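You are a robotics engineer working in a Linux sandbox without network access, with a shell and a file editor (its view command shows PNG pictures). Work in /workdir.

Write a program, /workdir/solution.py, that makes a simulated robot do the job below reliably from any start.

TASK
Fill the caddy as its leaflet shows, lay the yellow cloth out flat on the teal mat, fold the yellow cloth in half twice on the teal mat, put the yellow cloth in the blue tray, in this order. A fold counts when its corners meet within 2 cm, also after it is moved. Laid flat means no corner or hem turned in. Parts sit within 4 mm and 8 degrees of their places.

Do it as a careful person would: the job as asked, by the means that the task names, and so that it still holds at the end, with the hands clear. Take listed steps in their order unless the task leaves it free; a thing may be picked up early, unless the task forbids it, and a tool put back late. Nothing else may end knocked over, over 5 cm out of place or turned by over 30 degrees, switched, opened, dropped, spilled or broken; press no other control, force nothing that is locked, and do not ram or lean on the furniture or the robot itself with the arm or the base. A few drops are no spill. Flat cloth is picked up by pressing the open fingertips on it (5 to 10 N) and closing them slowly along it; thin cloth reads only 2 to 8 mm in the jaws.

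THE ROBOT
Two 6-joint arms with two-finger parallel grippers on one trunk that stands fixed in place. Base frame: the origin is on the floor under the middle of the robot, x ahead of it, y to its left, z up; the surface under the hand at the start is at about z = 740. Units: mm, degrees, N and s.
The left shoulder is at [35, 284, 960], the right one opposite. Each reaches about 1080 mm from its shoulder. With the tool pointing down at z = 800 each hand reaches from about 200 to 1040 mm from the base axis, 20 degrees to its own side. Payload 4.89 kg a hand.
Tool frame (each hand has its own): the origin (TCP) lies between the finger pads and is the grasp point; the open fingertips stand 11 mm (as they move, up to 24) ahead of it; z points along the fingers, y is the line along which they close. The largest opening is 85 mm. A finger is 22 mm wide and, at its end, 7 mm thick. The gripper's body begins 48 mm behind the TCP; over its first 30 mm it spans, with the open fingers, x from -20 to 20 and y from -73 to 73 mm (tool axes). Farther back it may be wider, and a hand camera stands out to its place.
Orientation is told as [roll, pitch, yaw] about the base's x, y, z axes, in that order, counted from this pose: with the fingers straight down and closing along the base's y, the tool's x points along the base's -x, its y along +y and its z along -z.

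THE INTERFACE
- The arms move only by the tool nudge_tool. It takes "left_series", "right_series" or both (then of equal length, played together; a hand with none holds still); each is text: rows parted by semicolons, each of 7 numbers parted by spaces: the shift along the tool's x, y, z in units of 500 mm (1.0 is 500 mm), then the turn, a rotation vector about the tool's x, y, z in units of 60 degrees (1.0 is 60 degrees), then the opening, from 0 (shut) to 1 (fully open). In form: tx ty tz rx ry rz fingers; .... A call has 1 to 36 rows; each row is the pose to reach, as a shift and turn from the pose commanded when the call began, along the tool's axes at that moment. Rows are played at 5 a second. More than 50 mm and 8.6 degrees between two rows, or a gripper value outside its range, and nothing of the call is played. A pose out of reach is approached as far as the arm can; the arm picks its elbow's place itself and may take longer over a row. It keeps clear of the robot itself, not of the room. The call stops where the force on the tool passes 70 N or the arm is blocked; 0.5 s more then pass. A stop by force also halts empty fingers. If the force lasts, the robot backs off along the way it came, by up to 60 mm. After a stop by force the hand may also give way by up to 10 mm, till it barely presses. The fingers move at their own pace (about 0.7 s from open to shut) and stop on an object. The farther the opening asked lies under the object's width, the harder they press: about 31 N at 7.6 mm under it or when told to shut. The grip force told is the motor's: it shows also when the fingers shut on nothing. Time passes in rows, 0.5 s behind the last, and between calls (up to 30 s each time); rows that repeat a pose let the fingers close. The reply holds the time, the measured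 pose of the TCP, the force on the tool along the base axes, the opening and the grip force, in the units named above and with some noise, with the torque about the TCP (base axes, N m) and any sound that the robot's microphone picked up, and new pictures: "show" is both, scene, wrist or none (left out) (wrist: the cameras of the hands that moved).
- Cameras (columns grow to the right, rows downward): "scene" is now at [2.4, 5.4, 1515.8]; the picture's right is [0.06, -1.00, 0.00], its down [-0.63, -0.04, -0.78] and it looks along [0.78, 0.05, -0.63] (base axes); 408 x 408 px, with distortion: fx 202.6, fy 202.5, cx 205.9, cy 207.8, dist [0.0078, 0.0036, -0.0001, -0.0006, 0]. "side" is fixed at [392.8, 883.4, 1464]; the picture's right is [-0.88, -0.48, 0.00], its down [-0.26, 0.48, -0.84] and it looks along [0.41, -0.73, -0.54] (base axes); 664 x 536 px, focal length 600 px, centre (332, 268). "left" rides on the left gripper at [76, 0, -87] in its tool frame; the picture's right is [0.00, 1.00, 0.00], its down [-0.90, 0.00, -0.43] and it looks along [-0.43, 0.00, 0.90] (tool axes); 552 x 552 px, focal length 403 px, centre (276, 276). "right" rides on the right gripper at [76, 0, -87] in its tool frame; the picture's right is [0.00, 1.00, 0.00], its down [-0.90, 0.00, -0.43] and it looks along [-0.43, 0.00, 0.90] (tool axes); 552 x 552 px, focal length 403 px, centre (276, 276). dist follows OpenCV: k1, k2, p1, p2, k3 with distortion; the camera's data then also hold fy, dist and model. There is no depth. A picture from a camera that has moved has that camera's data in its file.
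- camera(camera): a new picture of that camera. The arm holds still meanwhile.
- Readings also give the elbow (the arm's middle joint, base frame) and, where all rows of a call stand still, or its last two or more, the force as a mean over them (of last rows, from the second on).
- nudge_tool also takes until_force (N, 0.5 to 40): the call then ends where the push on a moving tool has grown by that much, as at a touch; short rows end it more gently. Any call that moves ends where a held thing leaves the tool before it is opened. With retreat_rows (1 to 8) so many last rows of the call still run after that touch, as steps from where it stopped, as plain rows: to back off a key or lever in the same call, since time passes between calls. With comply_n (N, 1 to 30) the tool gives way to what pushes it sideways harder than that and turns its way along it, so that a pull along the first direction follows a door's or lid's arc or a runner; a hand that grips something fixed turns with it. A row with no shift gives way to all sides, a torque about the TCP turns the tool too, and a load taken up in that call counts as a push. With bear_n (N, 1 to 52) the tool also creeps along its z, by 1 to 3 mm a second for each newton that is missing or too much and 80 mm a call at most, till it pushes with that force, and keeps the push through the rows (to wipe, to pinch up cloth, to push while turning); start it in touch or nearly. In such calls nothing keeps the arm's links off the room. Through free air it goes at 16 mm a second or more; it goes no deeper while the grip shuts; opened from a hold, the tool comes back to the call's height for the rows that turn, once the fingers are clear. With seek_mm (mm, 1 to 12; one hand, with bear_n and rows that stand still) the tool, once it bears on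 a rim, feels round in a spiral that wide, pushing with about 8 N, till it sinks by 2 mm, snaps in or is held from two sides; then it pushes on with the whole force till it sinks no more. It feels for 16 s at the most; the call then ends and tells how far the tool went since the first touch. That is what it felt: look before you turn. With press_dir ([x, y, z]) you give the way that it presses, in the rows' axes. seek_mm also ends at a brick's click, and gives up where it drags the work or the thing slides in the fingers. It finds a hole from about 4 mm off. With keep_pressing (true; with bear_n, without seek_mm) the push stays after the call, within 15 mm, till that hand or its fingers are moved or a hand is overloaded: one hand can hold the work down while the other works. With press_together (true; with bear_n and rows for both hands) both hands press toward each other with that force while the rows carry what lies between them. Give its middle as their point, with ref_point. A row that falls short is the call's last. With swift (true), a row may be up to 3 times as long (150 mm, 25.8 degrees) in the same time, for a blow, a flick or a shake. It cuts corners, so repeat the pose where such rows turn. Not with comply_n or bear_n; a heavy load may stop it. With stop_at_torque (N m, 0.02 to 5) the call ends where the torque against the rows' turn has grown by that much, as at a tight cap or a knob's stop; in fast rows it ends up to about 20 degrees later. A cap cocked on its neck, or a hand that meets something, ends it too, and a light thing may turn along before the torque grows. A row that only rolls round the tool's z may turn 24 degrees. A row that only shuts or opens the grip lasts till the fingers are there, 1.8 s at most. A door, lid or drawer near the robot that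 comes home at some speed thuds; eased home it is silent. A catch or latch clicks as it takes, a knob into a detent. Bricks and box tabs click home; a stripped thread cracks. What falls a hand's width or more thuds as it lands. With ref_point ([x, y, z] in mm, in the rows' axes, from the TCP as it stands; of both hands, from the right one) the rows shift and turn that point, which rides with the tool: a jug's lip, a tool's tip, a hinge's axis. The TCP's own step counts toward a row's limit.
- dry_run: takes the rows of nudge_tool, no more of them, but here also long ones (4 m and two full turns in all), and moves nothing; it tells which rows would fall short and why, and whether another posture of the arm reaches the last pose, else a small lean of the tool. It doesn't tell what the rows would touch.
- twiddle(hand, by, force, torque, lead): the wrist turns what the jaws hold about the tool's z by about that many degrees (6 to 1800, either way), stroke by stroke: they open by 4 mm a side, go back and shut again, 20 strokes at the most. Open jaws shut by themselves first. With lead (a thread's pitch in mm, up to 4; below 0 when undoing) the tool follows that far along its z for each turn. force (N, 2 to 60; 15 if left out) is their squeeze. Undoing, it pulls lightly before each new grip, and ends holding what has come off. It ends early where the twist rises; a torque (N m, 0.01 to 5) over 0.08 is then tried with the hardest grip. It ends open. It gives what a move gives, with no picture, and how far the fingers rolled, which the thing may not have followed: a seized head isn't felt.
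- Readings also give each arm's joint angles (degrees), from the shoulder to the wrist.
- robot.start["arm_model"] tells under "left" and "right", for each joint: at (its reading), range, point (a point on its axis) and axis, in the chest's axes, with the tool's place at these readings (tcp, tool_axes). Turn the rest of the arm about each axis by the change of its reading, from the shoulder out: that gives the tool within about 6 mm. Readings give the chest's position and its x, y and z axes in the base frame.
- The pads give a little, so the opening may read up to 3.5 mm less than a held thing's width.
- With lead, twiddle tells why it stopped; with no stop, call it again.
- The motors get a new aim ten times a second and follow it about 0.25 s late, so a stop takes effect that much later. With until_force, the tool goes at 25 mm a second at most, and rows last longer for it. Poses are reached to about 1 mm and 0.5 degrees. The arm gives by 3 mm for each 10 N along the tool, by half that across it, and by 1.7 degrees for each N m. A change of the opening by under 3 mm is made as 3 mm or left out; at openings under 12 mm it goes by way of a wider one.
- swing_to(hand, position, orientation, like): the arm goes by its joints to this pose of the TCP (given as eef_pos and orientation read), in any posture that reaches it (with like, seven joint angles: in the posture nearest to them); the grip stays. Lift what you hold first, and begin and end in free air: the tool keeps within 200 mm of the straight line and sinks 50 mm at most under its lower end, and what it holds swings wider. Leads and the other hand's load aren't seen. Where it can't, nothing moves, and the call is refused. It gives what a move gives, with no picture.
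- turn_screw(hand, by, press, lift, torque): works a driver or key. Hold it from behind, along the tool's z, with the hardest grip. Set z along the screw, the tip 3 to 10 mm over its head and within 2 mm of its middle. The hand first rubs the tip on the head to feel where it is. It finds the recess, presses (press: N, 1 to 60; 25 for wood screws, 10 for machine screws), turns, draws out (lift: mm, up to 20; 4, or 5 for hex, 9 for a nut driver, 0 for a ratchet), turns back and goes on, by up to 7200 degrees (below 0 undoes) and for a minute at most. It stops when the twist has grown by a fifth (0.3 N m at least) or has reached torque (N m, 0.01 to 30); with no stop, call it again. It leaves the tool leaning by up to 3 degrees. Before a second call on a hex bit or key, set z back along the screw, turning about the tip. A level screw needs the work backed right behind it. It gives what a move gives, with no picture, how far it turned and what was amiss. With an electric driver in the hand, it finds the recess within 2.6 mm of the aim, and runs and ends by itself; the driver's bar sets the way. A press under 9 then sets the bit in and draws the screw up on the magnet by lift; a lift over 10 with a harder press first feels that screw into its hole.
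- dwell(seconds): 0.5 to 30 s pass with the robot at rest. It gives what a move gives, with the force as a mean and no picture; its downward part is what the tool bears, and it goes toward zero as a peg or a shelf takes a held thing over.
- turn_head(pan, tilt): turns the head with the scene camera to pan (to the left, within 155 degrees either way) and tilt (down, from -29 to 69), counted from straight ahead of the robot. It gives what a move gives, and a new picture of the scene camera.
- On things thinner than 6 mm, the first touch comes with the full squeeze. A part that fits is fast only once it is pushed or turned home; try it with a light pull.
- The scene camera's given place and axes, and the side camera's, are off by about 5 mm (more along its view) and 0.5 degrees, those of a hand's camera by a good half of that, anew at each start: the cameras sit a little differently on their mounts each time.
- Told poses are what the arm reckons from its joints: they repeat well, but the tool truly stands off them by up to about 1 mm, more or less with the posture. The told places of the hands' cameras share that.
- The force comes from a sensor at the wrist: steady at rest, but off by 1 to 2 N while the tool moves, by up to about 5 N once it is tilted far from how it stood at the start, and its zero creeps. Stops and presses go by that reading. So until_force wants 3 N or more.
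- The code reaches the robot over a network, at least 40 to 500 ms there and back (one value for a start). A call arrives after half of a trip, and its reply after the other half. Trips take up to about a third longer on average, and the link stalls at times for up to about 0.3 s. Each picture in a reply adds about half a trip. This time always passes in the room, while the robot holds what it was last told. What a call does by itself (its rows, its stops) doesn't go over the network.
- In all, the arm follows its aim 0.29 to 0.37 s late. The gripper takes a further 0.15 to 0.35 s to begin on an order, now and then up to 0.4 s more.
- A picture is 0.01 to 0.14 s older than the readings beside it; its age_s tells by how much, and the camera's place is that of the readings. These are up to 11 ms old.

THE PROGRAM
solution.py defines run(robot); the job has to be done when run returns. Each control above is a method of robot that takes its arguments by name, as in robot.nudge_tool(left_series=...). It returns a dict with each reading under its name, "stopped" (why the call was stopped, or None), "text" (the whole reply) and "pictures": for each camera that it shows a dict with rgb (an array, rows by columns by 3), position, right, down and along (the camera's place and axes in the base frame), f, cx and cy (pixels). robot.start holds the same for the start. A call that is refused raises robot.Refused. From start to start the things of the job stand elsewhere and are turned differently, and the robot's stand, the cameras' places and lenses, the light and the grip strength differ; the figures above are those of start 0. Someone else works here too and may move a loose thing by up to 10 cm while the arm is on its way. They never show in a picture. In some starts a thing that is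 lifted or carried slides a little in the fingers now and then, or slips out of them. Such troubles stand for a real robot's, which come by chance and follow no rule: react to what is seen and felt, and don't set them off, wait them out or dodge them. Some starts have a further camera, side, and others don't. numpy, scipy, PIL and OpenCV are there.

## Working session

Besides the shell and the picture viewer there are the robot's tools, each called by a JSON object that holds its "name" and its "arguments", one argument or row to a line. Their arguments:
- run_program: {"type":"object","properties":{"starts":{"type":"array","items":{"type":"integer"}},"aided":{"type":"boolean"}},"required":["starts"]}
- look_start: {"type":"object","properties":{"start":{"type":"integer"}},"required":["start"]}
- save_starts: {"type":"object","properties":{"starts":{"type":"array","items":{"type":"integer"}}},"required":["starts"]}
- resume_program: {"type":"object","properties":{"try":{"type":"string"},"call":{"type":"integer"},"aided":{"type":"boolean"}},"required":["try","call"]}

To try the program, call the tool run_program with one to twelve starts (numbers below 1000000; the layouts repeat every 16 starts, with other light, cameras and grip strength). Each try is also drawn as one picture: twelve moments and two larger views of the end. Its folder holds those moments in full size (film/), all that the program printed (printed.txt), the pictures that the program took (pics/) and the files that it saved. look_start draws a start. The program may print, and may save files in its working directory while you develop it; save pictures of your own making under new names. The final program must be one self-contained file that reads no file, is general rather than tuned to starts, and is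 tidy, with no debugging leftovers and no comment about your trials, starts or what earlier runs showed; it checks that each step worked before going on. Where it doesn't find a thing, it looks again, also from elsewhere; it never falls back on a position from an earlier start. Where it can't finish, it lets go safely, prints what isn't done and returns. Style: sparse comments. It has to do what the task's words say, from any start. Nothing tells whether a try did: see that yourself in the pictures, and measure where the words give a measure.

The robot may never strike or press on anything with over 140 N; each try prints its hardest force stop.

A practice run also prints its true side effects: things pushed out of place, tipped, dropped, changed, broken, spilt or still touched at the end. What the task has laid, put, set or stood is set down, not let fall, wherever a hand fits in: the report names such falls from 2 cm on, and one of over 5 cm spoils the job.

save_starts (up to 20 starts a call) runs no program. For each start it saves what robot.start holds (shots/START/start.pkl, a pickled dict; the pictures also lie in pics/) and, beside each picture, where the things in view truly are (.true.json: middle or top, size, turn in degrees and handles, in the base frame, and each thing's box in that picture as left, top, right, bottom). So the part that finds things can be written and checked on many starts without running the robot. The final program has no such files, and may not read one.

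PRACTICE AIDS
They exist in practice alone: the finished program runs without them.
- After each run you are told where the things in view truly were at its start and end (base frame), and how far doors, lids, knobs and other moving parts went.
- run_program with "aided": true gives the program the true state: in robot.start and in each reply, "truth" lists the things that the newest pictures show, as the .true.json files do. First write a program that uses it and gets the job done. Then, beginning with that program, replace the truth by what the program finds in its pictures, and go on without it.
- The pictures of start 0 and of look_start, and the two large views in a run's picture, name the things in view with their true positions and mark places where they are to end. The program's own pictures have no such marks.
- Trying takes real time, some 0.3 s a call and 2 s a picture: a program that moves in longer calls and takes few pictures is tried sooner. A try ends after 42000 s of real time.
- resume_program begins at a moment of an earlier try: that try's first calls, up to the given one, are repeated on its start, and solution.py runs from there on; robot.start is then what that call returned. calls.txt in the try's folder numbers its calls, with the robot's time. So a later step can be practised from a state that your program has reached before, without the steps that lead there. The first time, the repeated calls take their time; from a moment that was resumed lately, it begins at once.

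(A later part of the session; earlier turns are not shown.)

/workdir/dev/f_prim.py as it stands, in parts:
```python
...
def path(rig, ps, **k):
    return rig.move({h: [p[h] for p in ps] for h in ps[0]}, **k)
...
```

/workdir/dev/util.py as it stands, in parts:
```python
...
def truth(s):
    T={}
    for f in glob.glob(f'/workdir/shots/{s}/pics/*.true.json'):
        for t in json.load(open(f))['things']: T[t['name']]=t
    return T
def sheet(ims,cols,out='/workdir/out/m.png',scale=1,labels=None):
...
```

```bash
cd /workdir && cat dev/f_prim.py dev/f_fill.py dev/sh.py dev/lg.sh dev/odd.py; ls runs | tr '\n' ' '; nproc; free -g
```

```text
def tip_pose(xy, z, yaw, lean=0.0, gap=0.0):
    axes = axes_of(pose_of((0, 0, 0), yaw, lean))
    return pose_of(at(xy, z + 11 * abs(np.sin(np.radians(lean)))) - tip_ahead(gap) * axes[:, 2], yaw, lean)
def pinch(bench, hand, hold, inward, yaw, lean=0.0, gap=56, force=7, top=745, rows=10, share=1.0):
    """hold: where the inner finger stays"""
    rig = bench.rig; u = toward(inward)
    down = tip_pose(hold - u * gap / 2 * share, 742, yaw, lean, gap)
    rig.go(hand, shifted(down, 70 * UP), shifted(down, (top - 742 + 8) * UP), gap=gap, settle=2)
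    rig.go(hand, shifted(down, -3 * UP), step=4, until_force=3)
    here = rig.pose(hand); z = here[2] - down[2]
    r = [(shifted(here, at(u * gap / 2 * share * k, 0)), gap * (1 - k)) for k in np.linspace(0, 1, rows + 1)[1:]]
    rig.play({hand: r + r[-1:] * 2}, bear_n=force, press_dir=list(-UP @ axes_of(down)))
    note("pinch", hand, round(z, 1), "gap", rig.gap(hand), rig.force(hand), rig.pose(hand) - down)
def snap(bench, tag=""):
    bench.rig.robot.camera(camera="side"); t = cloth_truth(); note(tag, t, [bench.rig.gap(h) for h in HANDS])
    return np.array(true("yellow cloth")["own_corners"])
def top_view(bench, xy=(790, 0)):
    bench.park("left"); bench.look("right", xy, 400); note(cloth_truth())
    return np.array(true("yellow cloth")["own_corners"])
S = {"left": 1, "right": -1}
def tilted(pos, yaw, direction, angle):
    """fingers tipped toward a heading"""
    R = turn(at(toward(direction + 90), 0), -angle) @ spin(yaw)
    b, p, w = Rotation.from_matrix(R).as_euler("xyz", degrees=True)
    return pose_of(pos, yaw + wrap(w - yaw), -p, b)
def path(rig, ps, **k):
    return rig.move({h: [p[h] for p in ps] for h in ps[0]}, **k)
def unpinch(bench, hand, shift=(0, 0), gap=60, force=4, rows=6):
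    rig = bench.rig
    here = rig.pose(hand)
    rig.go(hand, at_height(here, tip_pose((0, 0), 740, 0, here[4])[2]), step=4, until_force=3)
    here = rig.pose(hand)
    r = [(shifted(here, at(np.array(shift) * k, 0)), gap * k) for k in np.linspace(0, 1, rows + 1)[1:]]
    rig.play({hand: r + r[-1:] * 2}, bear_n=force, press_dir=list(-UP @ axes_of(here)))
    note("unpinch", hand, rig.pose(hand) - here, rig.force(hand), rig.gap(hand))
    rig.go(hand, shifted(rig.pose(hand), 40 * UP), step=15)
def pinch2(bench, hand, xy, yaw, lean=0.0, gap=44, force=7, top=745, rows=6, shut=0):
    rig = bench.rig
    down = tip_pose(xy, 742, yaw, lean, gap)
    rig.go(hand, shifted(down, 70 * UP), shifted(down, (top - 742 + 8) * UP), gap=gap, settle=2)
    rig.go(hand, shifted(down, -3 * UP), step=4, until_force=3)
    z = rig.pose(hand)[2] - down[2]
    rig.grip({hand: shut}, rows=rows, bear_n=force, press_dir=list(-UP @ axes_of(down)))
    note("pinch", hand, round(z, 1), "gap", rig.gap(hand), rig.reply[hand + "_gripper_force"], rig.force(hand), rig.pose(hand) - down)
def spread(bench, hand, xy, yaw, lean=0.0, gap=30, wide=75, force=7, shift=(0, 0), rows=6):
    rig = bench.rig
    down = tip_pose(xy, 742, yaw, lean, gap)
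    rig.go(hand, shifted(down, 50 * UP), shifted(down, 12 * UP), gap=gap, settle=2)
    rig.go(hand, shifted(down, -3 * UP), step=4, until_force=3)
    here = rig.pose(hand)
    r = [(shifted(here, at(np.array(shift) * k, 0)), gap + (wide - gap) * k) for k in np.linspace(0, 1, rows + 1)]
    rig.play({hand: r[:1] * 2 + r + r[-1:]}, bear_n=force, press_dir=list(-UP @ axes_of(down)))
    note("spread", hand, rig.pose(hand) - down, rig.force(hand), rig.gap(hand)); rig.view(hand)
    rig.go(hand, shifted(rig.pose(hand), 70 * UP)); rig.view(hand); note(cloth_truth())
def corners(bench, tag=""):
    bench.rig.robot.camera(camera="side"); t = true("yellow cloth"); c = np.array(t["own_corners"])
    d = lambda i, j: round(norm(c[i] - c[j]))
    note(tag, c.astype(int).tolist(), t["lies_open"], t["top_z"], "d01,12,23,30,02,13", d(0, 1), d(1, 2), d(2, 3), d(3, 0), d(0, 2), d(1, 3), [bench.rig.gap(h) for h in HANDS])
    return c[:, :2]
def touch(bench, hand, down, gap, top=4):
    rig = bench.rig
    rig.go(hand, shifted(down, 60 * UP), shifted(down, (top + 6) * UP), gap=gap, settle=2)
    rig.go(hand, shifted(down, -3 * UP), step=4, until_force=3)
    note("touch", hand, (rig.pose(hand) - down)[:3], rig.force(hand), rig.reply[hand + "_ft_torque"])
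def pull(bench, hand, tip, out, yaw, lean, pin_yaw):
    rig = bench.rig; u = toward(out); o = other(hand)
    touch(bench, o, tip_pose(tip - 230 * u, 742, pin_yaw), 0)
    rig.grip({o: 0}, rows=3, bear_n=12, keep_pressing=True)
    down = tip_pose(tip - 9 * u, 742, yaw, lean)
    rig.go(hand, shifted(down, at(-25 * u, 60)), shifted(down, at(-15 * u, 22)), gap=0, settle=2)
    rig.go(hand, shifted(down, 5 * UP), step=6)
    rig.go(hand, shifted(down, -3 * UP), step=4, until_force=3); here = rig.pose(hand)
    rig.go(hand, here, shifted(here, at(42 * u, 0)), step=5, bear_n=4, press_dir=list(-UP @ axes_of(down)))
    note("pull", rig.pose(hand) - down, rig.force(hand), rig.force(o), rig.reply["stopped"])
    rig.move({h: [shifted(rig.pose(h), 80 * UP)] for h in HANDS}, gaps={h: 56 for h in HANDS}, settle=2); rig.view(hand)
def pinch_both(bench, downs, gap=50, force=8, rows=6):
    rig = bench.rig
    rig.move({h: [shifted(d, 70 * UP), shifted(d, 10 * UP)] for h, d in downs.items()}, gaps={h: gap for h in downs}, settle=2)
    for h, d in downs.items():
        rig.go(h, shifted(d, -3 * UP), step=4, until_force=3)
    rig.grip({h: gap for h in downs}, rows=3, bear_n=force)
    note("pressed", [((rig.pose(h) - d)[2], rig.force(h), rig.reply[h + "_ft_torque"]) for h, d in downs.items()])
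    rig.grip({h: 0 for h in downs}, rows=rows, bear_n=force)
    note("pinched", [((rig.pose(h) - d)[:3], rig.force(h), rig.gap(h)) for h, d in downs.items()])
def shut(bench, hands, force=4):
    rig = bench.rig
    for k in range(4):
        note("shut", k, [(rig.gap(h), rig.reply[h + "_gripper_force"], rig.force(h)[2]) for h in hands])
        if all(rig.reply[h + "_gripper_force"] > 22 and rig.gap(h) < 6 for h in hands): break
        rig.play({h: [(shifted(rig.pose(h), 0.6 * k * UP), 0)] * 3 for h in hands})
def pinch_corners(bench, holds, gap=44, force=8, n=10):
    """holds: hand -> (place of the inner finger, inward heading, yaw)"""
    rig = bench.rig
    downs = {h: tip_pose(xy - toward(u) * gap / 2, 742, yaw, 0, gap) for h, (xy, u, yaw) in holds.items()}
    rig.move({h: [shifted(d, 70 * UP), shifted(d, 12 * UP)] for h, d in downs.items()}, gaps={h: gap for h in downs}, settle=2)
    for h, d in downs.items():
        rig.go(h, shifted(d, -3 * UP), step=4, until_force=3)
    ks = np.r_[0, 0, 0, np.linspace(0, 1, n + 1)[1:], 1, 1, 1, 1]
    rig.play({h: [(shifted(rig.pose(h), at(toward(holds[h][1]) * gap / 2 * a, 0)), gap * (1 - k)) for a, k in zip(np.r_[0, ks], ks)] for h in downs}, bear_n=force)
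    shut(bench, list(downs))
def unpinch_corners(bench, inward, wide=70, force=7, n=10, g0=14):
    rig = bench.rig
    for h in inward:
        rig.go(h, at_height(rig.pose(h), 742 + 24.4 - 3), step=4, until_force=3)
    rig.play({h: [(shifted(rig.pose(h), at(-toward(u) * 6 * k, 0)), g0) for k in (0.3, 0.7, 1, 1)] for h, u in inward.items()})
    gs = np.r_[g0, g0, np.linspace(g0, wide, n + 1), wide, wide]
    here = {h: rig.pose(h) for h in inward}
    rig.play({h: [(shifted(here[h], at(-toward(u) * (a - g0) / 2, tip_ahead(a) - tip_ahead(g0))), g) for a, g in zip(np.r_[g0, gs], gs)] for h, u in inward.items()}, bear_n=force)
    note("unpinched", [((rig.pose(h) - here[h])[:3], rig.force(h), rig.gap(h), rig.reply[h + "_ft_torque"]) for h in inward], rig.reply["stopped"])
    rig.move({h: [shifted(rig.pose(h), 80 * UP)] for h in inward}, step=20, settle=2)
def fold2(bench, c, dx, h="right"):
    rig = bench.rig; m = c.mean(0) + (dx, 0); w = heading(c[0] + c[1] - c[2] - c[3]) - 90
    pinch_both(bench, {h: tip_pose(m, 742, w, 0, 50)}); shut(bench, [h]); corners(bench, "pinched")
    rig.go(h, pose_of((*m, 860)), pose_of((*m, 940)), pose_of((m[0], 130, 935)), step=20, settle=2); corners(bench, "up"); rig.view(h)
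    rig.go(h, pose_of((m[0], 10, 868)), pose_of((m[0], -55, 800)), pose_of((m[0], -85, 778)), step=18, settle=2); corners(bench, "down")
    rig.grip({h: 30}, rows=1); rig.go(h, shifted(rig.pose(h), (0, -10, 120)))
    top_view(bench, (760, 0)); corners(bench, "fold 2")
def torque(rig, h): return np.array(rig.reply[h + "_ft_torque"], float)
def press(bench, h, down, gap, force=9, top=6):
    rig = bench.rig
    rig.go(h, shifted(down, 60 * UP), shifted(down, (top + 6) * UP), gap=gap, settle=3)
    f0, t0 = rig.force(h), torque(rig, h)
    rig.go(h, shifted(down, -3 * UP), step=4, until_force=3)
    level(bench, h, gap, f0, t0, force)
def level(bench, h, gap, f0, t0, force=9):
    rig = bench.rig; angle = 0.0
    for k in range(4):
        p = rig.pose(h); axes = axes_of(p); e = at(toward(p[3]), 0)
        q = pose_with(p[:3], turn(e, angle) @ axes) if angle else p
        q[3] = p[3] + wrap(q[3] - p[3])
        rig.play({h: [(q, gap)] * 3}, bear_n=force, press_dir=list(-UP @ axes))
        f = rig.force(h) - f0
        t = (torque(rig, h) - t0 - np.cross(axes[:, 2] * tip_ahead(gap) / 1000, f)) @ e
        s = t / (max(f[2], 1) * (gap / 2 + 3.5) / 1000)
        note("level", h, k, round(f[2], 1), round(t, 3), round(s, 2), rig.pose(h)[2:])
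        if abs(s) < 0.35: break
        angle = 1.7 * t * (2.0 if abs(s) > 0.8 else 1.2)
def close(bench, h, drift, gap, force=9, n=10):
    rig = bench.rig; p = rig.pose(h)
    ks = np.r_[np.linspace(0, 1, n + 1)[1:], 1, 1, 1]
    rig.play({h: [(shifted(p, at(drift * a, 0)), gap * (1 - k)) for a, k in zip(np.r_[0, ks], ks)]}, bear_n=force, press_dir=list(-UP @ axes_of(p)))
    a = (rig.gap(h), rig.reply[h + "_gripper_force"], rig.force(h)[2])
    p = rig.pose(h); rig.play({h: [(shifted(p, z * UP), 0) for z in (1, 2, 2.5, 2.5, 2.5)]})
    note("closed", h, a, (rig.gap(h), rig.reply[h + "_gripper_force"], rig.force(h)[2]))
    return rig.gap(h) > 1.5
def pinch_at(bench, h, inner, u, yaw, gap=44, z=742):
    press(bench, h, tip_pose(inner - toward(u) * gap / 2, z, yaw, 0, gap), gap)
    if not close(bench, h, toward(u) * gap / 2, gap):
        bench.rig.view(h); raise Trouble("empty")
def ok(stop):
    if stop: raise Trouble(stop)
def sweep(bench, specs, g0=14, g1=82, bank=1.6, force=6, z=743, n=10):
    """specs: hand -> (pin xy, outward heading, yaw)"""
    rig = bench.rig
    def pose(h, g, dz=0):
        xy, out, yaw = specs[h]; p = tilted((0, 0, 0), yaw, out, bank); axes = axes_of(p)
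        side = axes[:, 1] * np.sign(axes[:2, 1] @ toward(out))
        return shifted(p, at(xy, z + dz) + side * (g / 2 + 3.5) - axes[:, 2] * tip_ahead(g))
    rig.move({h: [pose(h, g0, 50), pose(h, g0, 9)] for h in specs}, gaps={h: g0 for h in specs}, settle=2)
    dz = {}
    for h in specs:
        rig.go(h, pose(h, g0, -4), step=4, until_force=3); dz[h] = rig.pose(h)[2] - pose(h, g0)[2]
    gs = np.r_[g0, np.linspace(g0, g1, n + 1), g1, g1]
    rig.play({h: [(pose(h, a, dz[h]), g) for a, g in zip(np.r_[g0, gs], gs)] for h in specs}, bear_n=force)
    note("swept", dz, [(rig.force(h), rig.gap(h), torque(rig, h)) for h in specs], rig.reply["stopped"])
    rig.move({h: [shifted(rig.pose(h), 70 * UP)] for h in specs}, step=20, settle=2)
def run(robot):
    try:
        bench = Bench(Spy(robot))
        views = bench.survey()
        note(bench.rig.mounts, bench.mat, bench.caddy, bench.tray)
        Filler(bench).run(views)
        bench.park("left")
        note("DONE")
    except Exception:
        note(_tb.format_exc()); print(_tb.format_exc()[-300:])
import sys,os; sys.path.insert(0,'/workdir/dev')
from util import *
# sh.py RUN [cols scale]: the run's pictures, side views cropped to the mat
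d=sorted(glob.glob(f'/workdir/runs/{sys.argv[1]}*'))[0]; a=sys.argv[2:]
fs=[f for f in sorted(glob.glob(d+'/pics/*.png'),key=lambda f:int(os.path.basename(f).split('_')[0])) if not os.path.basename(f).startswith('000')]
if len(a)>2: fs=eval(f'fs[{a[2]}]') if ':' in a[2] else [fs[int(i)] for i in a[2].split(',')]
ims=[np.array(Image.open(f).convert('RGB')) for f in fs]
ims=[cv2.resize(i[150:400,220:470] if 'side' in f else i,(552,552),interpolation=cv2.INTER_CUBIC) for f,i in zip(fs,ims)]
sheet(ims,int(a[0]) if a else 6,scale=float(a[1]) if len(a)>1 else .55,labels=[os.path.basename(f)[:-4] for f in fs])
#!/bin/bash
cat /workdir/runs/$1*/log.txt | sed 's/array//g; s/np.float64//g; s/d01,12,23,30,02,13/d/; s/\([0-9]\.[0-9][0-9]\)[0-9]*/\1/g; s/  */ /g' | cut -c1-${2:-240}
import sys,glob,re
for d in sorted(glob.glob(f'/workdir/runs/{sys.argv[1]}_*')):
    print('==',d[-8:]); L=open(d+'/log.txt').read().split('\n'); part=''
    for l in L:
        w=l.split(']',1)[-1].split()
        if not w: continue
        nums=[float(x) for x in re.findall(r'-?\d+\.\d*',l.split(']',1)[-1])]
        if w[0]=='bring': part=' '.join(w[1:6]); odd=w[4]=='False' or w[3]=='right'
        else: odd=(w[0]=='seen' and max(map(abs,nums[:2]))>5) or (w[0]=='hold' and (nums[0]<.6 or max(map(abs,nums[3:7]))>2.5)) or (w[0]=='down' and abs(nums[2])>2.5) or w[0]=='seek' or (w[0]=='confirm' and (nums[0]<.7 or (len(nums)>2 and max(map(abs,nums[1:3]))>1.5))) or w[0] in('stopped','LOST','CADDY','DONE') or 'left the tool' in l or 'Error' in l or 'Trouble' in l
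        if odd: print('  ',part,'|',l[:110])
002_start11 003_start0 004_start0 004_start11 004_start6 005_start0 006_start0 007_start0 008_start0 009_start0 010_start0 011_start0 012_start0 013_start0 014_start0 015_start0 016_start0 017_start1 017_start2 017_start3 017_start4 018_start10 018_start11 018_start12 018_start13 018_start14 018_start15 018_start2 018_start5 018_start6 018_start7 018_start8 018_start9 019_start0 020_start0 021_start0 022_start0 023_start0 024_start0 025_start0 026_start0 027_start0 028_start0 029_start0 030_start0 031_start0 032_start0 033_start0 2
               total        used        free      shared  buff/cache   available
Mem:               3           0           3           0           0           3
Swap:              0           0           0
```

View /workdir/start0/pics/000_side.png

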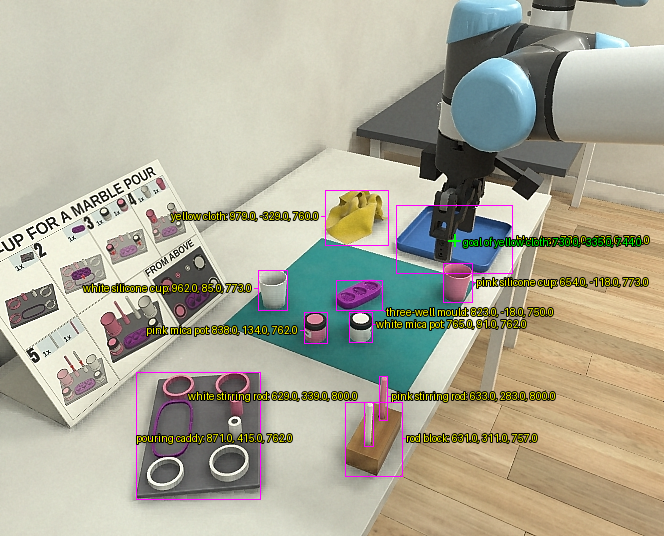

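```bash
cd /workdir && for r in 006 007 008 009 010 011 012 013 014 015 016 019 020 021; do echo "== $r"; ls runs/${r}_start0/pics | wc -l; [ -f runs/${r}_start0/log.txt ] && grep -c . runs/${r}_start0/log.txt; done; ls runs/021_start0 runs/018_start2 runs/018_start2/pics | head -120; ls shots/3 shots/3/pics
```

```text
== 006
20
8
== 007
10
8
== 008
24
17
== 009
24
17
== 010
14
9
== 011
20
11
== 012
16
13
== 013
22
14
== 014
34
16
== 015
18
8
== 016
30
15
== 019
20
14
== 020
14
9
== 021
36
18
runs/018_start2:
calls.txt
film
film.png
log.txt
pics
printed.txt
solution.py
truth.jsonl

runs/018_start2/pics:
000_left.json
000_left.png
000_right.json
000_right.png
000_scene.json
000_scene.png
000_side.json
000_side.png
004_left.json
004_left.png
006_left.json
006_left.png
009_left.json
009_left.png
011_left.json
011_left.png
015_left.json
015_left.png
019_right.json
019_right.png
022_right.json
022_right.png
026_right.json
026_right.png
029_right.json
029_right.png
033_left.json
033_left.png
035_left.json
035_left.png
038_left.json
038_left.png
040_left.json
040_left.png
049_left.json
049_left.png
055_left.json
055_left.png
058_left.json
058_left.png
065_left.json
065_left.png
072_left.json
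072_left.png
074_left.json
074_left.png
082_left.json
082_left.png
088_left.json
088_left.png
090_left.json
090_left.png
096_scene.json
096_scene.png
097_left.json
097_left.png
099_left.json
099_left.png
101_left.json
101_left.png
109_left.json
109_left.png
114_left.json
114_left.png
117_left.json
117_left.png
124_left.json
124_left.png
129_left.json
129_left.png
132_left.json
132_left.png
139_left.json
139_left.png
144_left.json
144_left.png
147_left.json
147_left.png
152_scene.json
152_scene.png
153_left.json
153_left.png
155_left.json
155_left.png
157_left.json
157_left.png
164_left.json
164_left.png
170_left.json
170_left.png

runs/021_start0:
calls.txt
film
film.png
log.txt
pics
printed.txt
solution.py
truth.jsonl
shots/3:
pics
start.pkl

shots/3/pics:
000_left.json
000_left.png
000_left.true.json
000_right.json
000_right.png
000_right.true.json
000_scene.json
000_scene.png
000_scene.true.json
000_side.json
000_side.png
000_side.true.json
```

```bash
cd /workdir && python3 - <<'E'
import sys; sys.path.insert(0,'dev')
from util import *
for s in range(16):
    T=truth(s); c=T.get('yellow cloth'); m=T['teal mat']
    print(s, m['top'], c and (np.array(c['own_corners']).astype(int)-[0,int(m['top'][1]),0]).tolist(), c and c['lies_open'], c and c['top_z'], np.round(T['pouring caddy']['centre']).tolist(), round(T['pouring caddy']['yaw']))
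print(T['yellow cloth'])
E
```

```text
0 [820.0, 0.0, 742.0] [[910, -360, 743], [994, -433, 750], [1000, -312, 784], [946, -191, 741]] 0.27 799.0 [871.0, 415.0, 762.0] 125
1 [820.0, 100.0, 742.0] [[906, -361, 741], [949, -467, 741], [938, -466, 764], [1051, -258, 741]] 0.28 796.0 [867.0, 452.0, 762.0] -172
2 [820.0, 0.0, 742.0] [[901, -353, 746], [967, -440, 749], [917, -349, 783], [956, -204, 741]] 0.22 818.0 [872.0, 392.0, 762.0] -68
3 [820.0, 150.0, 742.0] [[880, -367, 741], [910, -473, 752], [971, -429, 795], [999, -233, 741]] 0.3 798.0 [857.0, 603.0, 762.0] 168
4 [820.0, 0.0, 742.0] [[938, -397, 747], [1024, -474, 755], [1074, -416, 786], [963, -240, 741]] 0.25 795.0 [876.0, 397.0, 762.0] -30
5 [820.0, 100.0, 742.0] [[913, -285, 741], [937, -409, 741], [969, -399, 741], [1067, -185, 741]] 0.31 801.0 [894.0, 521.0, 762.0] 104
6 [820.0, 200.0, 742.0] [[894, -336, 741], [931, -442, 756], [1002, -358, 767], [1000, -222, 741]] 0.25 800.0 [906.0, 602.0, 762.0] -97
7 [820.0, 100.0, 742.0] [[905, -347, 753], [953, -446, 748], [910, -348, 756], [1039, -239, 741]] 0.21 810.0 [879.0, 517.0, 762.0] 165
8 [820.0, 50.0, 742.0] [[892, -313, 741], [957, -416, 741], [973, -399, 762], [1005, -172, 742]] 0.31 791.0 [869.0, 429.0, 762.0] 25
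9 [820.0, 100.0, 742.0] [[908, -352, 744], [992, -416, 742], [963, -374, 775], [976, -196, 741]] 0.27 799.0 [871.0, 410.0, 762.0] 151
10 [820.0, 0.0, 742.0] [[866, -401, 742], [942, -492, 746], [889, -453, 769], [926, -274, 741]] 0.21 800.0 [911.0, 379.0, 762.0] -98
11 [820.0, -200.0, 742.0] [[928, -343, 749], [989, -447, 748], [1004, -407, 780], [997, -200, 741]] 0.21 827.0 [874.0, 144.0, 762.0] 143
12 [820.0, 200.0, 742.0] [[933, -308, 741], [1002, -408, 748], [972, -377, 767], [1030, -154, 745]] 0.23 814.0 [889.0, 602.0, 762.0] 113
13 [820.0, 100.0, 742.0] [[918, -333, 741], [997, -419, 745], [968, -417, 741], [972, -210, 741]] 0.2 803.0 [886.0, 447.0, 762.0] -160
14 [820.0, 200.0, 742.0] [[936, -351, 743], [1026, -417, 753], [964, -386, 774], [970, -181, 748]] 0.21 803.0 [852.0, 527.0, 762.0] -167
15 [820.0, 200.0, 742.0] [[916, -293, 746], [994, -379, 744], [926, -333, 783], [1003, -159, 743]] 0.21 805.0 [871.0, 593.0, 762.0] -161
{'name': 'yellow cloth', 'centre': [981.0, -69.0, 762.0], 'corners': [[988.0, 52.0, 748.0], [930.0, -157.0, 751.0], [994.0, -179.0, 744.0], [1039.0, 30.0, 760.0]], 'top_z': 805.0, 'own_corners': [[916.0, -93.0, 746.0], [994.0, -179.0, 744.0], [926.0, -133.0, 783.0], [1003.0, 41.0, 743.0]], 'lies_open': 0.21, 'box': [0, 440, 7, 450]}
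```

```bash
cd /workdir && for r in 006 007 008 009 021; do echo "== $r"; dev/lg.sh $r 200; sed -n '/^def run/,$p' runs/${r}_start0/solution.py | head -40 | cut -c1-220; done
```

```text
== 006
[0 0s 370r] dict_keys(['stopped', 'text', 'clock', 'left_eef_pos', 'left_orientation', 'left_wrist_force', 'left_ft_torque', 'left_finger_gap', 'left_gripper_force', 'left_joint angles', 'left_elbow',
[2 343s 373r] ([[910, -360, 743], [994, -433, 750], [1000, -312, 784], [946, -191, 741]], 0.27, 799.0, {})
[5 348s 381r] touch stopped in row 7 (right hand): [-0.14 0.04 1.04] [ 0. -0.3 2.1]
[7 354s 400r] pinch None [ 0.66 -0.36 2.44] [-0.3 0.1 7. ] 2.0
[10 356s 407r] 2.0
[13 359s 416r] 2.0 ([[910, -364, 741], [1029, -407, 749], [1016, -372, 761], [936, -212, 886]], 0.25, 909.0, {})
[17 365s 437r] 2.0 [-1. 0. 0.5] ([[706, 40, 957], [786, 27, 833], [772, -21, 971], [772, 8, 1193]], 0.13, 1217.0, {})
[19 370s 453r] ([[706, 36, 956], [780, 30, 833], [776, -27, 971], [773, 7, 1193]], 0.13, 1217.0, {})
def run(robot):
  try:
    bench = resumed(robot, 0, M0); rig = bench.rig
    note(robot.start.keys())
    bench.look("right", (960,-300), 260)
    c = np.array(true("yellow cloth")["own_corners"]); note(cloth_truth())
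    xy = c[3][:2] + 28*unit((10,-40))
    pinch(rig, "right", xy, 740, 10, 10)
    p = rig.pose("right")
    rig.go("right", shifted(p, 30*UP), step=10); rig.view("right"); note(rig.gap("right"))
    rig.go("right", shifted(p, (-20,0,150)), step=20); rig.view("right"); rig.view("side"); note(rig.gap("right"), cloth_truth())
    rig.go("right", pose_of((820,-60,1050), 10, 10), pose_of((760,0,1220), 10, 20), step=20); rig.view("right"); rig.view("side"); rig.view("scene"); note(rig.gap("right"), rig.force("right"), cloth_truth())
    rig.go("left", pose_of((650,330,1000), -70, 45)); rig.view("left");note(cloth_truth())
  except Exception:
        note(_tb.format_exc()); print(_tb.format_exc()[-600:])
== 007
[3 379s 121r] [ 799.2 170.3 1125.3 10. 35. 0.5]
[6 388s 150r] 2.0 ([[727, 29, 743], [798, 112, 743], [801, 17, 743], [802, -194, 761]], 0.45, 784.0, {})
[9 401s 188r] [ 780.1 170.5 1125.9 99.8 0.3 -35.1]
[12 410s 219r] 2.0 ([[719, -35, 743], [899, 68, 743], [704, 54, 743], [775, -200, 759]], 0.49, 780.0, {})
[15 420s 246r] [ 939.7 -0. 1124.8 10.1 35. 0.1]
[18 429s 274r] 2.0 ([[715, -81, 743], [921, 51, 749], [832, -31, 747], [652, -140, 762]], 0.41, 786.0, {})
[21 439s 301r] [ 700.4 99.2 1123.4 10.4 35.3 -0.6]
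[24 448s 332r] 2.0 ([[701, -37, 743], [796, 58, 743], [794, -11, 748], [904, -189, 763]], 0.45, 781.0, {})
def run(robot):
  try:
    bench = resumed(robot, 0, M0); rig = bench.rig; rig.gaps["right"] = 0
    eye = pose_of((690,130,1060), -40, -5)
    rig.go("left", pose_of((600,330,1060), -40, 0))
    for a, b, yaw, lean in (((800,170),(800,-200),10,0), ((780,170),(780,-200),100,0), ((940,0),(640,-150),10,20), ((700,100),(900,-200),10,10)):
        rig.go("right", pose_of((780,-60,1150), 10, 20), step=25)
        rig.go("right", pose_of((*a,1125), yaw, 35 if yaw < 50 else 0, 0 if yaw < 50 else -35), step=20, settle=3)
        note(rig.pose("right"))
        rig.go("right", pose_of((*b,790), yaw, lean), step=20, settle=3)
        rig.go("left", eye); rig.view("left"); note(rig.gap("right"), cloth_truth())
        rig.go("left", pose_of((600,330,1060), -40, 0))
  except Exception:
        note(_tb.format_exc()); print(_tb.format_exc()[-600:])
== 008
[1 0s 380r] ([[701, -38, 743], [796, 58, 743], [794, -11, 748], [904, -189, 762]], 0.45, 781.0, {}) [85.3, 2.0]
[5 464s 451r] pinch left 1.10 0.7 [0.2 0.8 7.3] [ 0.36 -0.71 2.51 -0.1 -0.2 0.1 ]
[6 464s 453r] ([[722, -37, 742], [796, 58, 743], [792, -13, 747], [904, -189, 762]], 0.45, 781.0, {}) [0.7, 2.0]
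[8 465s 462r] ([[708, -54, 743], [796, 51, 743], [797, -22, 747], [906, -190, 807]], 0.46, 829.0, {}) [0.0, 2.0]
[10 473s 504r] 90 ([[708, -204, 822], [750, -63, 750], [744, -91, 794], [758, -83, 1028]], 0.16, 1048.0, {}) [0.0, 2.0]
[10 473s 504r] [ 0.2 -0.2 -0.8] [ 0. -1. -0.9]
[12 475s 515r] 100 ([[709, -210, 820], [749, -66, 750], [739, -100, 794], [758, -93, 1028]], 0.15, 1048.0, {}) [0.0, 2.0]
[12 475s 515r] [ 0. -0.3 -0.6] [0.3 0.4 0. ]
[14 477s 525r] 105 ([[714, -217, 821], [748, -71, 750], [739, -103, 795], [759, -99, 1028]], 0.16, 1049.0, {}) [0.0, 2.0]
[14 477s 525r] [ 0.1 -0.6 -0.3] [-0.8 0.2 -1.1]
[16 479s 536r] 110 ([[716, -219, 819], [748, -71, 750], [738, -107, 795], [758, -103, 1028]], 0.16, 1049.0, {}) [0.0, 2.0]
[16 479s 536r] [ 0.2 -0.3 -0.5] [ 0.3 0. -0.4]
[18 483s 556r] ahead ([[959, -184, 773], [837, -58, 750], [945, -139, 783], [952, -90, 1004]], 0.2, 1029.0, {}) [0.0, 2.0]
[20 486s 574r] half ([[967, -185, 743], [836, -57, 750], [945, -108, 745], [876, -93, 900]], 0.29, 924.0, {}) [0.0, 2.0]
[22 492s 603r] down ([[878, -200, 743], [758, -79, 745], [906, -105, 743], [666, -97, 743]], 0.37, 787.0, {}) [0.0, 2.0]
[25 498s 624r] free ([[879, -201, 744], [759, -79, 746], [908, -106, 743], [664, -93, 742]], 0.38, 787.0, {}) [45.2, 44.9]
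[28 504s 629r] ([[879, -201, 744], [759, -79, 746], [908, -106, 743], [664, -93, 742]], 0.38, 787.0, {})
def run(robot):
  try:
    bench = resumed(robot, 0, M0); rig = bench.rig; rig.gaps["right"] = 0
    c = snap(bench)
    pinch(bench, "left", c[0,:2] + 26*toward(4), -86)
    snap(bench)
    L, R = rig.pose("left"), rig.pose("right")
    rig.move({"left": [shifted(L, 120*UP), pose_of((720, 60, 1060), -60)], "right": [shifted(R, 120*UP), pose_of((800, -110, 1060), 40, 10)]}, step=20)
    snap(bench)
    for half in (90, 100, 105, 110):
        rig.move({"left": [pose_of((760, half, 1060), -45)], "right": [pose_of((760, -half, 1060), 45)]}, step=10, settle=4)
        snap(bench, half); note(rig.force("left"), rig.force("right"))
        if rig.force("right")[1] - rig.force("left")[1] > 3: break
    half = min(half, 105)
    rig.move({"left": [pose_of((940, half, 1030), -30, 30)], "right": [pose_of((940, -half, 1030), 30, 30)]}, step=20, settle=5)
    snap(bench, "ahead")
    rig.move({"left": [pose_of((870, half, 930), -40, 15)], "right": [pose_of((870, -half, 930), 40, 15)]}, step=15, settle=1)
    snap(bench, "half")
    rig.move({"left": [pose_of((740, half, 800), -45, 0), pose_of((670, half, 771), -45, 0)], "right": [pose_of((740, -half, 800), 45, 0), pose_of((670, -half, 771), 45, 0)]}, step=15, settle=2)
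    snap(bench, "down")
    rig.grip({"left": 45, "right": 45}, rows=6)
    rig.move({h: [shifted(rig.pose(h), 120*UP)] for h in HANDS}, step=15)
    snap(bench, "free")
    bench.park("left"); bench.look("right", (780, 0), 380); note(cloth_truth())
  except Exception:
        note(_tb.format_exc()); print(_tb.format_exc()[-600:])
== 009
[1 0s 12r] ([[701, -38, 743], [796, 58, 743], [794, -11, 748], [904, -189, 762]], 0.45, 781.0, {}) [85.3, 2.0]
[5 462s 57r] pinch left 1.09 2.0 [ 0.9 -1.5 7.9] [ 1.39 -0.81 5.19 -0.1 -0. 0.3 ]
[6 462s 58r] ([[730, -37, 742], [788, 56, 743], [776, -15, 744], [906, -191, 759]], 0.42, 781.0, {}) [2.0, 2.0]
[8 467s 82r] None ([[711, 59, 1021], [676, 66, 790], [819, -140, 799], [803, -100, 1029]], 0.19, 1052.0, {}) [2.0, 2.0]
[10 470s 94r] 90 ([[753, 87, 1026], [714, 99, 796], [758, -114, 795], [759, -84, 1027]], 0.14, 1048.0, {}) [2.0, 2.0]
[10 470s 94r] [-0.1 -0.4 -0.5] [ 0.9 -0.8 -0.5]
[12 472s 105r] 97 ([[752, 93, 1026], [712, 104, 795], [782, -111, 793], [759, -91, 1028]], 0.14, 1053.0, {}) [2.0, 2.0]
[12 472s 105r] [ 0.1 -1.2 -0.3] [-0.1 0.3 -0.6]
[14 474s 116r] 104 ([[752, 100, 1026], [709, 111, 794], [788, -117, 794], [759, -97, 1028]], 0.14, 1059.0, {}) [2.0, 2.0]
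[14 474s 116r] [-0.3 -1.3 -0.8] [ 0.1 1. -0.3]
[16 476s 126r] 110 ([[752, 105, 1025], [711, 116, 793], [780, -122, 792], [758, -103, 1028]], 0.13, 1056.0, {}) [2.0, 2.0]
[16 476s 126r] [-0.4 -4.2 -0.4] [0.1 5. 0.1]
[18 480s 146r] ahead ([[950, 90, 997], [924, 93, 767], [943, -116, 779], [953, -89, 1004]], 0.16, 1033.0, {}) [2.0, 2.0]
[20 483s 160r] half ([[870, 92, 896], [909, 83, 750], [930, -65, 743], [875, -90, 900]], 0.33, 924.0, {}) [2.0, 2.0]
[22 489s 182r] down ([[660, 94, 743], [841, 82, 743], [853, -73, 743], [667, -94, 743]], 0.69, 773.0, {}) [2.0, 2.0]
[25 496s 201r] free ([[633, 116, 743], [841, 82, 743], [855, -71, 743], [671, -138, 764]], 0.79, 772.0, {}) [44.9, 44.9]
[28 501s 206r] ([[633, 116, 743], [841, 82, 743], [855, -71, 743], [671, -138, 764]], 0.79, 772.0, {})
def run(robot):
  try:
    bench = resumed(robot, 0, M0); rig = bench.rig; rig.gaps["right"] = 0
    c = snap(bench)
    pinch(bench, "left", c[0,:2] + 36*toward(4), -86, gap=56)
    snap(bench)
    L, R = rig.pose("left"), rig.pose("right")
    s = rig.move({"left": [shifted(L, 120*UP), pose_of((720, 60, 1060), -60)], "right": [shifted(R, 120*UP), pose_of((800, -110, 1060), 40, 10)]}, step=20)
    snap(bench, s)
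    if s: return
    for half in (90, 97, 104, 110):
        rig.move({"left": [pose_of((760, half, 1060), -45)], "right": [pose_of((760, -half, 1060), 45)]}, step=10, settle=4)
        snap(bench, half); note(rig.force("left"), rig.force("right"))
        if rig.force("right")[1] - rig.force("left")[1] > 3: break
    half = min(half, 102)
    rig.move({"left": [pose_of((940, half, 1030), -30, 30)], "right": [pose_of((940, -half, 1030), 30, 30)]}, step=20, settle=5)
    snap(bench, "ahead")
    rig.move({"left": [pose_of((870, half, 930), -40, 15)], "right": [pose_of((870, -half, 930), 40, 15)]}, step=15, settle=1)
    snap(bench, "half")
    rig.move({"left": [pose_of((740, half, 800), -45, 0), pose_of((670, half, 771), -45, 0)], "right": [pose_of((740, -half, 800), 45, 0), pose_of((670, -half, 771), 45, 0)]}, step=15, settle=2)
    snap(bench, "down")
    rig.grip({"left": 45, "right": 45}, rows=6)
    rig.move({h: [shifted(rig.pose(h), 120*UP)] for h in HANDS}, step=15)
    snap(bench, "free")
    bench.park("left"); bench.look("right", (780, 0), 380); note(cloth_truth())
  except Exception:
        note(_tb.format_exc()); print(_tb.format_exc()[-600:])
== 021
[1 0s 159r] [[675, 164, 743], [952, 153, 743], [960, -122, 743], [673, -129, 749]] 0.96 757.0 d 277 275 287 293 404 397 [84.7, 85.3]
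[5 626s 168r] touch right [0.43 0.43 1.61] [-0.1 0.3 1.2] [-0.06, -0.05, 0.01]
[10 637s 200r] pull [29.65 28.68 0.29 0.1 0.3 -0.1 ] [-2. -1.2 5. ] [-0.8 -1.3 12.4] None
[13 639s 204r] pulled [[683, 164, 743], [962, 162, 743], [962, -116, 743], [676, -127, 749]] 0.94 753.0 d 279 278 286 291 395 407 [56.4, 56.1]
[18 650s 221r] pressed [((0.63), ([-1.8, 1. , 8.8]), [0.01, 0.11, 0.01]), ((1.53), ([-1.3, -0.9, 7.9]), [0.02, 0.06, 0.03])]
[19 658s 253r] pinched [(([ 0.77, -0.44, 4.03]), ([-0.1, 0.7, 8.2]), 3.1), (([ 0.63, -0.06, 5.03]), ([ 0.7, -0.9, 7.4]), 7.1)]
[20 658s 254r] pinched [[707, 168, 743], [944, 163, 743], [945, -120, 743], [696, -124, 749]] 0.82 770.0 d 237 283 249 292 374 379 [3.1, 7.1]
[24 660s 265r] up [[728, 176, 743], [914, 165, 743], [947, -111, 743], [688, -113, 750]] 0.77 812.0 d 186 278 259 292 361 358 [2.0, 0.0]
[26 664s 282r] down [[714, 184, 743], [788, 156, 744], [920, -29, 743], [689, -105, 750]] 0.54 773.0 d 79 227 243 290 296 279 [2.0, 0.0]
[31 676s 299r] ([[715, 184, 743], [791, 158, 744], [920, -29, 743], [689, -105, 750]], 0.56, 767.0, {})
[32 676s 299r] fold 1 [[715, 184, 743], [791, 158, 744], [920, -29, 743], [689, -105, 750]] 0.56 767.0 d 80 227 243 290 296 282 [85.3, 85.3]
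[35 683s 312r] pressed [((2.43), ([-1.9, -0.9, 8.7]), [0.0, -0.03, 0.0])]
[36 691s 357r] pinched [(([0.95, 0. , 5.93]), ([ 0.2, -0.9, 7.3]), 7.1)]
[37 691s 358r] pinched [[699, 162, 743], [775, 155, 744], [904, -34, 743], [675, -84, 750]] 0.49 774.0 d 76 229 234 247 284 259 [85.3, 7.1]
[40 696s 385r] up [[731, 141, 786], [760, 164, 782], [778, 38, 743], [653, 125, 767]] 0.12 926.0 d 37 133 154 82 121 115 [85.3, 3.7]
[43 701s 418r] down [[718, 30, 754], [748, 41, 779], [797, -15, 743], [698, 25, 743]] 0.19 791.0 d 41 83 107 23 92 64 [85.3, 3.7]
[47 707s 434r] ([[718, 32, 752], [752, 45, 776], [797, -15, 743], [697, 26, 743]], 0.21, 789.0, {})
[48 707s 434r] fold 2 [[718, 32, 752], [752, 45, 776], [797, -15, 743], [697, 26, 743]] 0.21 789.0 d 44 82 108 24 92 67 [85.3, 85.3]
def run(robot):
  try:
    bench = resumed(robot, 0, M0); rig = bench.rig
    c = corners(bench)
    rig.go("right", pose_of((760, -60, 900), 45)); rig.go("left", pose_of((850, 250, 900), -45, 10))
    pull(bench, "left", c[1], 45, -45, 18, 45)
    c = corners(bench, "pulled")
    a, b = (c[0] + c[1]) / 2, (c[2] + c[3]) / 2; e = unit(a - b); m = (a + b) / 2; w = heading(e) - 90; half = 112
    rig.move({"right": [pose_of((800, -110, 880), 90)], "left": [pose_of((820, 170, 880), -90)]})
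    pinch_both(bench, {h: tip_pose(m + half * S[h] * e, 742, w - 90 * S[h], 0, 50) for h in HANDS})
    corners(bench, "pinched"); rig.view("left"); rig.view("right")
    def both(x, z): return {h: pose_of((x, half * S[h], z), -90 * S[h]) for h in HANDS}
    path(rig, [both(820, 860), both(830, 925), both(870, 920)], step=20, settle=2); corners(bench, "up")
    path(rig, [both(780, 868), both(720, 800), both(690, 775)], step=18, settle=2); corners(bench, "down")
    rig.grip({"left": 30, "right": 30}, rows=1)
    rig.move({h: [shifted(rig.pose(h), (-10, 0, 120))] for h in HANDS}, step=20)
    top_view(bench, (760, 0)); c = corners(bench, "fold 1")
    h = "right"; m = c.mean(0) - (70, 0); w = heading(c[0] + c[1] - c[2] - c[3]) - 90
    pinch_both(bench, {h: tip_pose(m, 742, w, 0, 50)}); corners(bench, "pinched"); rig.view(h)
    rig.go(h, pose_of((*m, 860)), pose_of((*m, 940)), pose_of((m[0], 130, 935)), step=20, settle=2); corners(bench, "up"); rig.view(h)
    rig.go(h, pose_of((m[0], 10, 868)), pose_of((m[0], -55, 800)), pose_of((m[0], -85, 778)), step=18, settle=2); corners(bench, "down")
    rig.grip({h: 30}, rows=1); rig.go(h, shifted(rig.pose(h), (0, -10, 120)))
    top_view(bench, (760, 0)); corners(bench, "fold 2")
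  except Exception:
        note(_tb.format_exc()); print(_tb.format_exc()[-600:])
```

```bash
cd /workdir && python3 - <<'E'
import sys; sys.path.insert(0,'dev')
from util import *
import os
ims=[];lab=[]
for d in sorted(glob.glob('runs/018_*'))+sorted(glob.glob('runs/017_start[14]')):
    f=sorted(glob.glob(d+'/pics/*_right.png'))[5]
    ims.append(f); lab.append(d[-7:]+' '+os.path.basename(f)[:3])
sheet(ims,5,scale=0.6,labels=lab)
E
```

```text
Traceback (most recent call last):
  File "<stdin>", line 6, in <module>
IndexError: list index out of range
```

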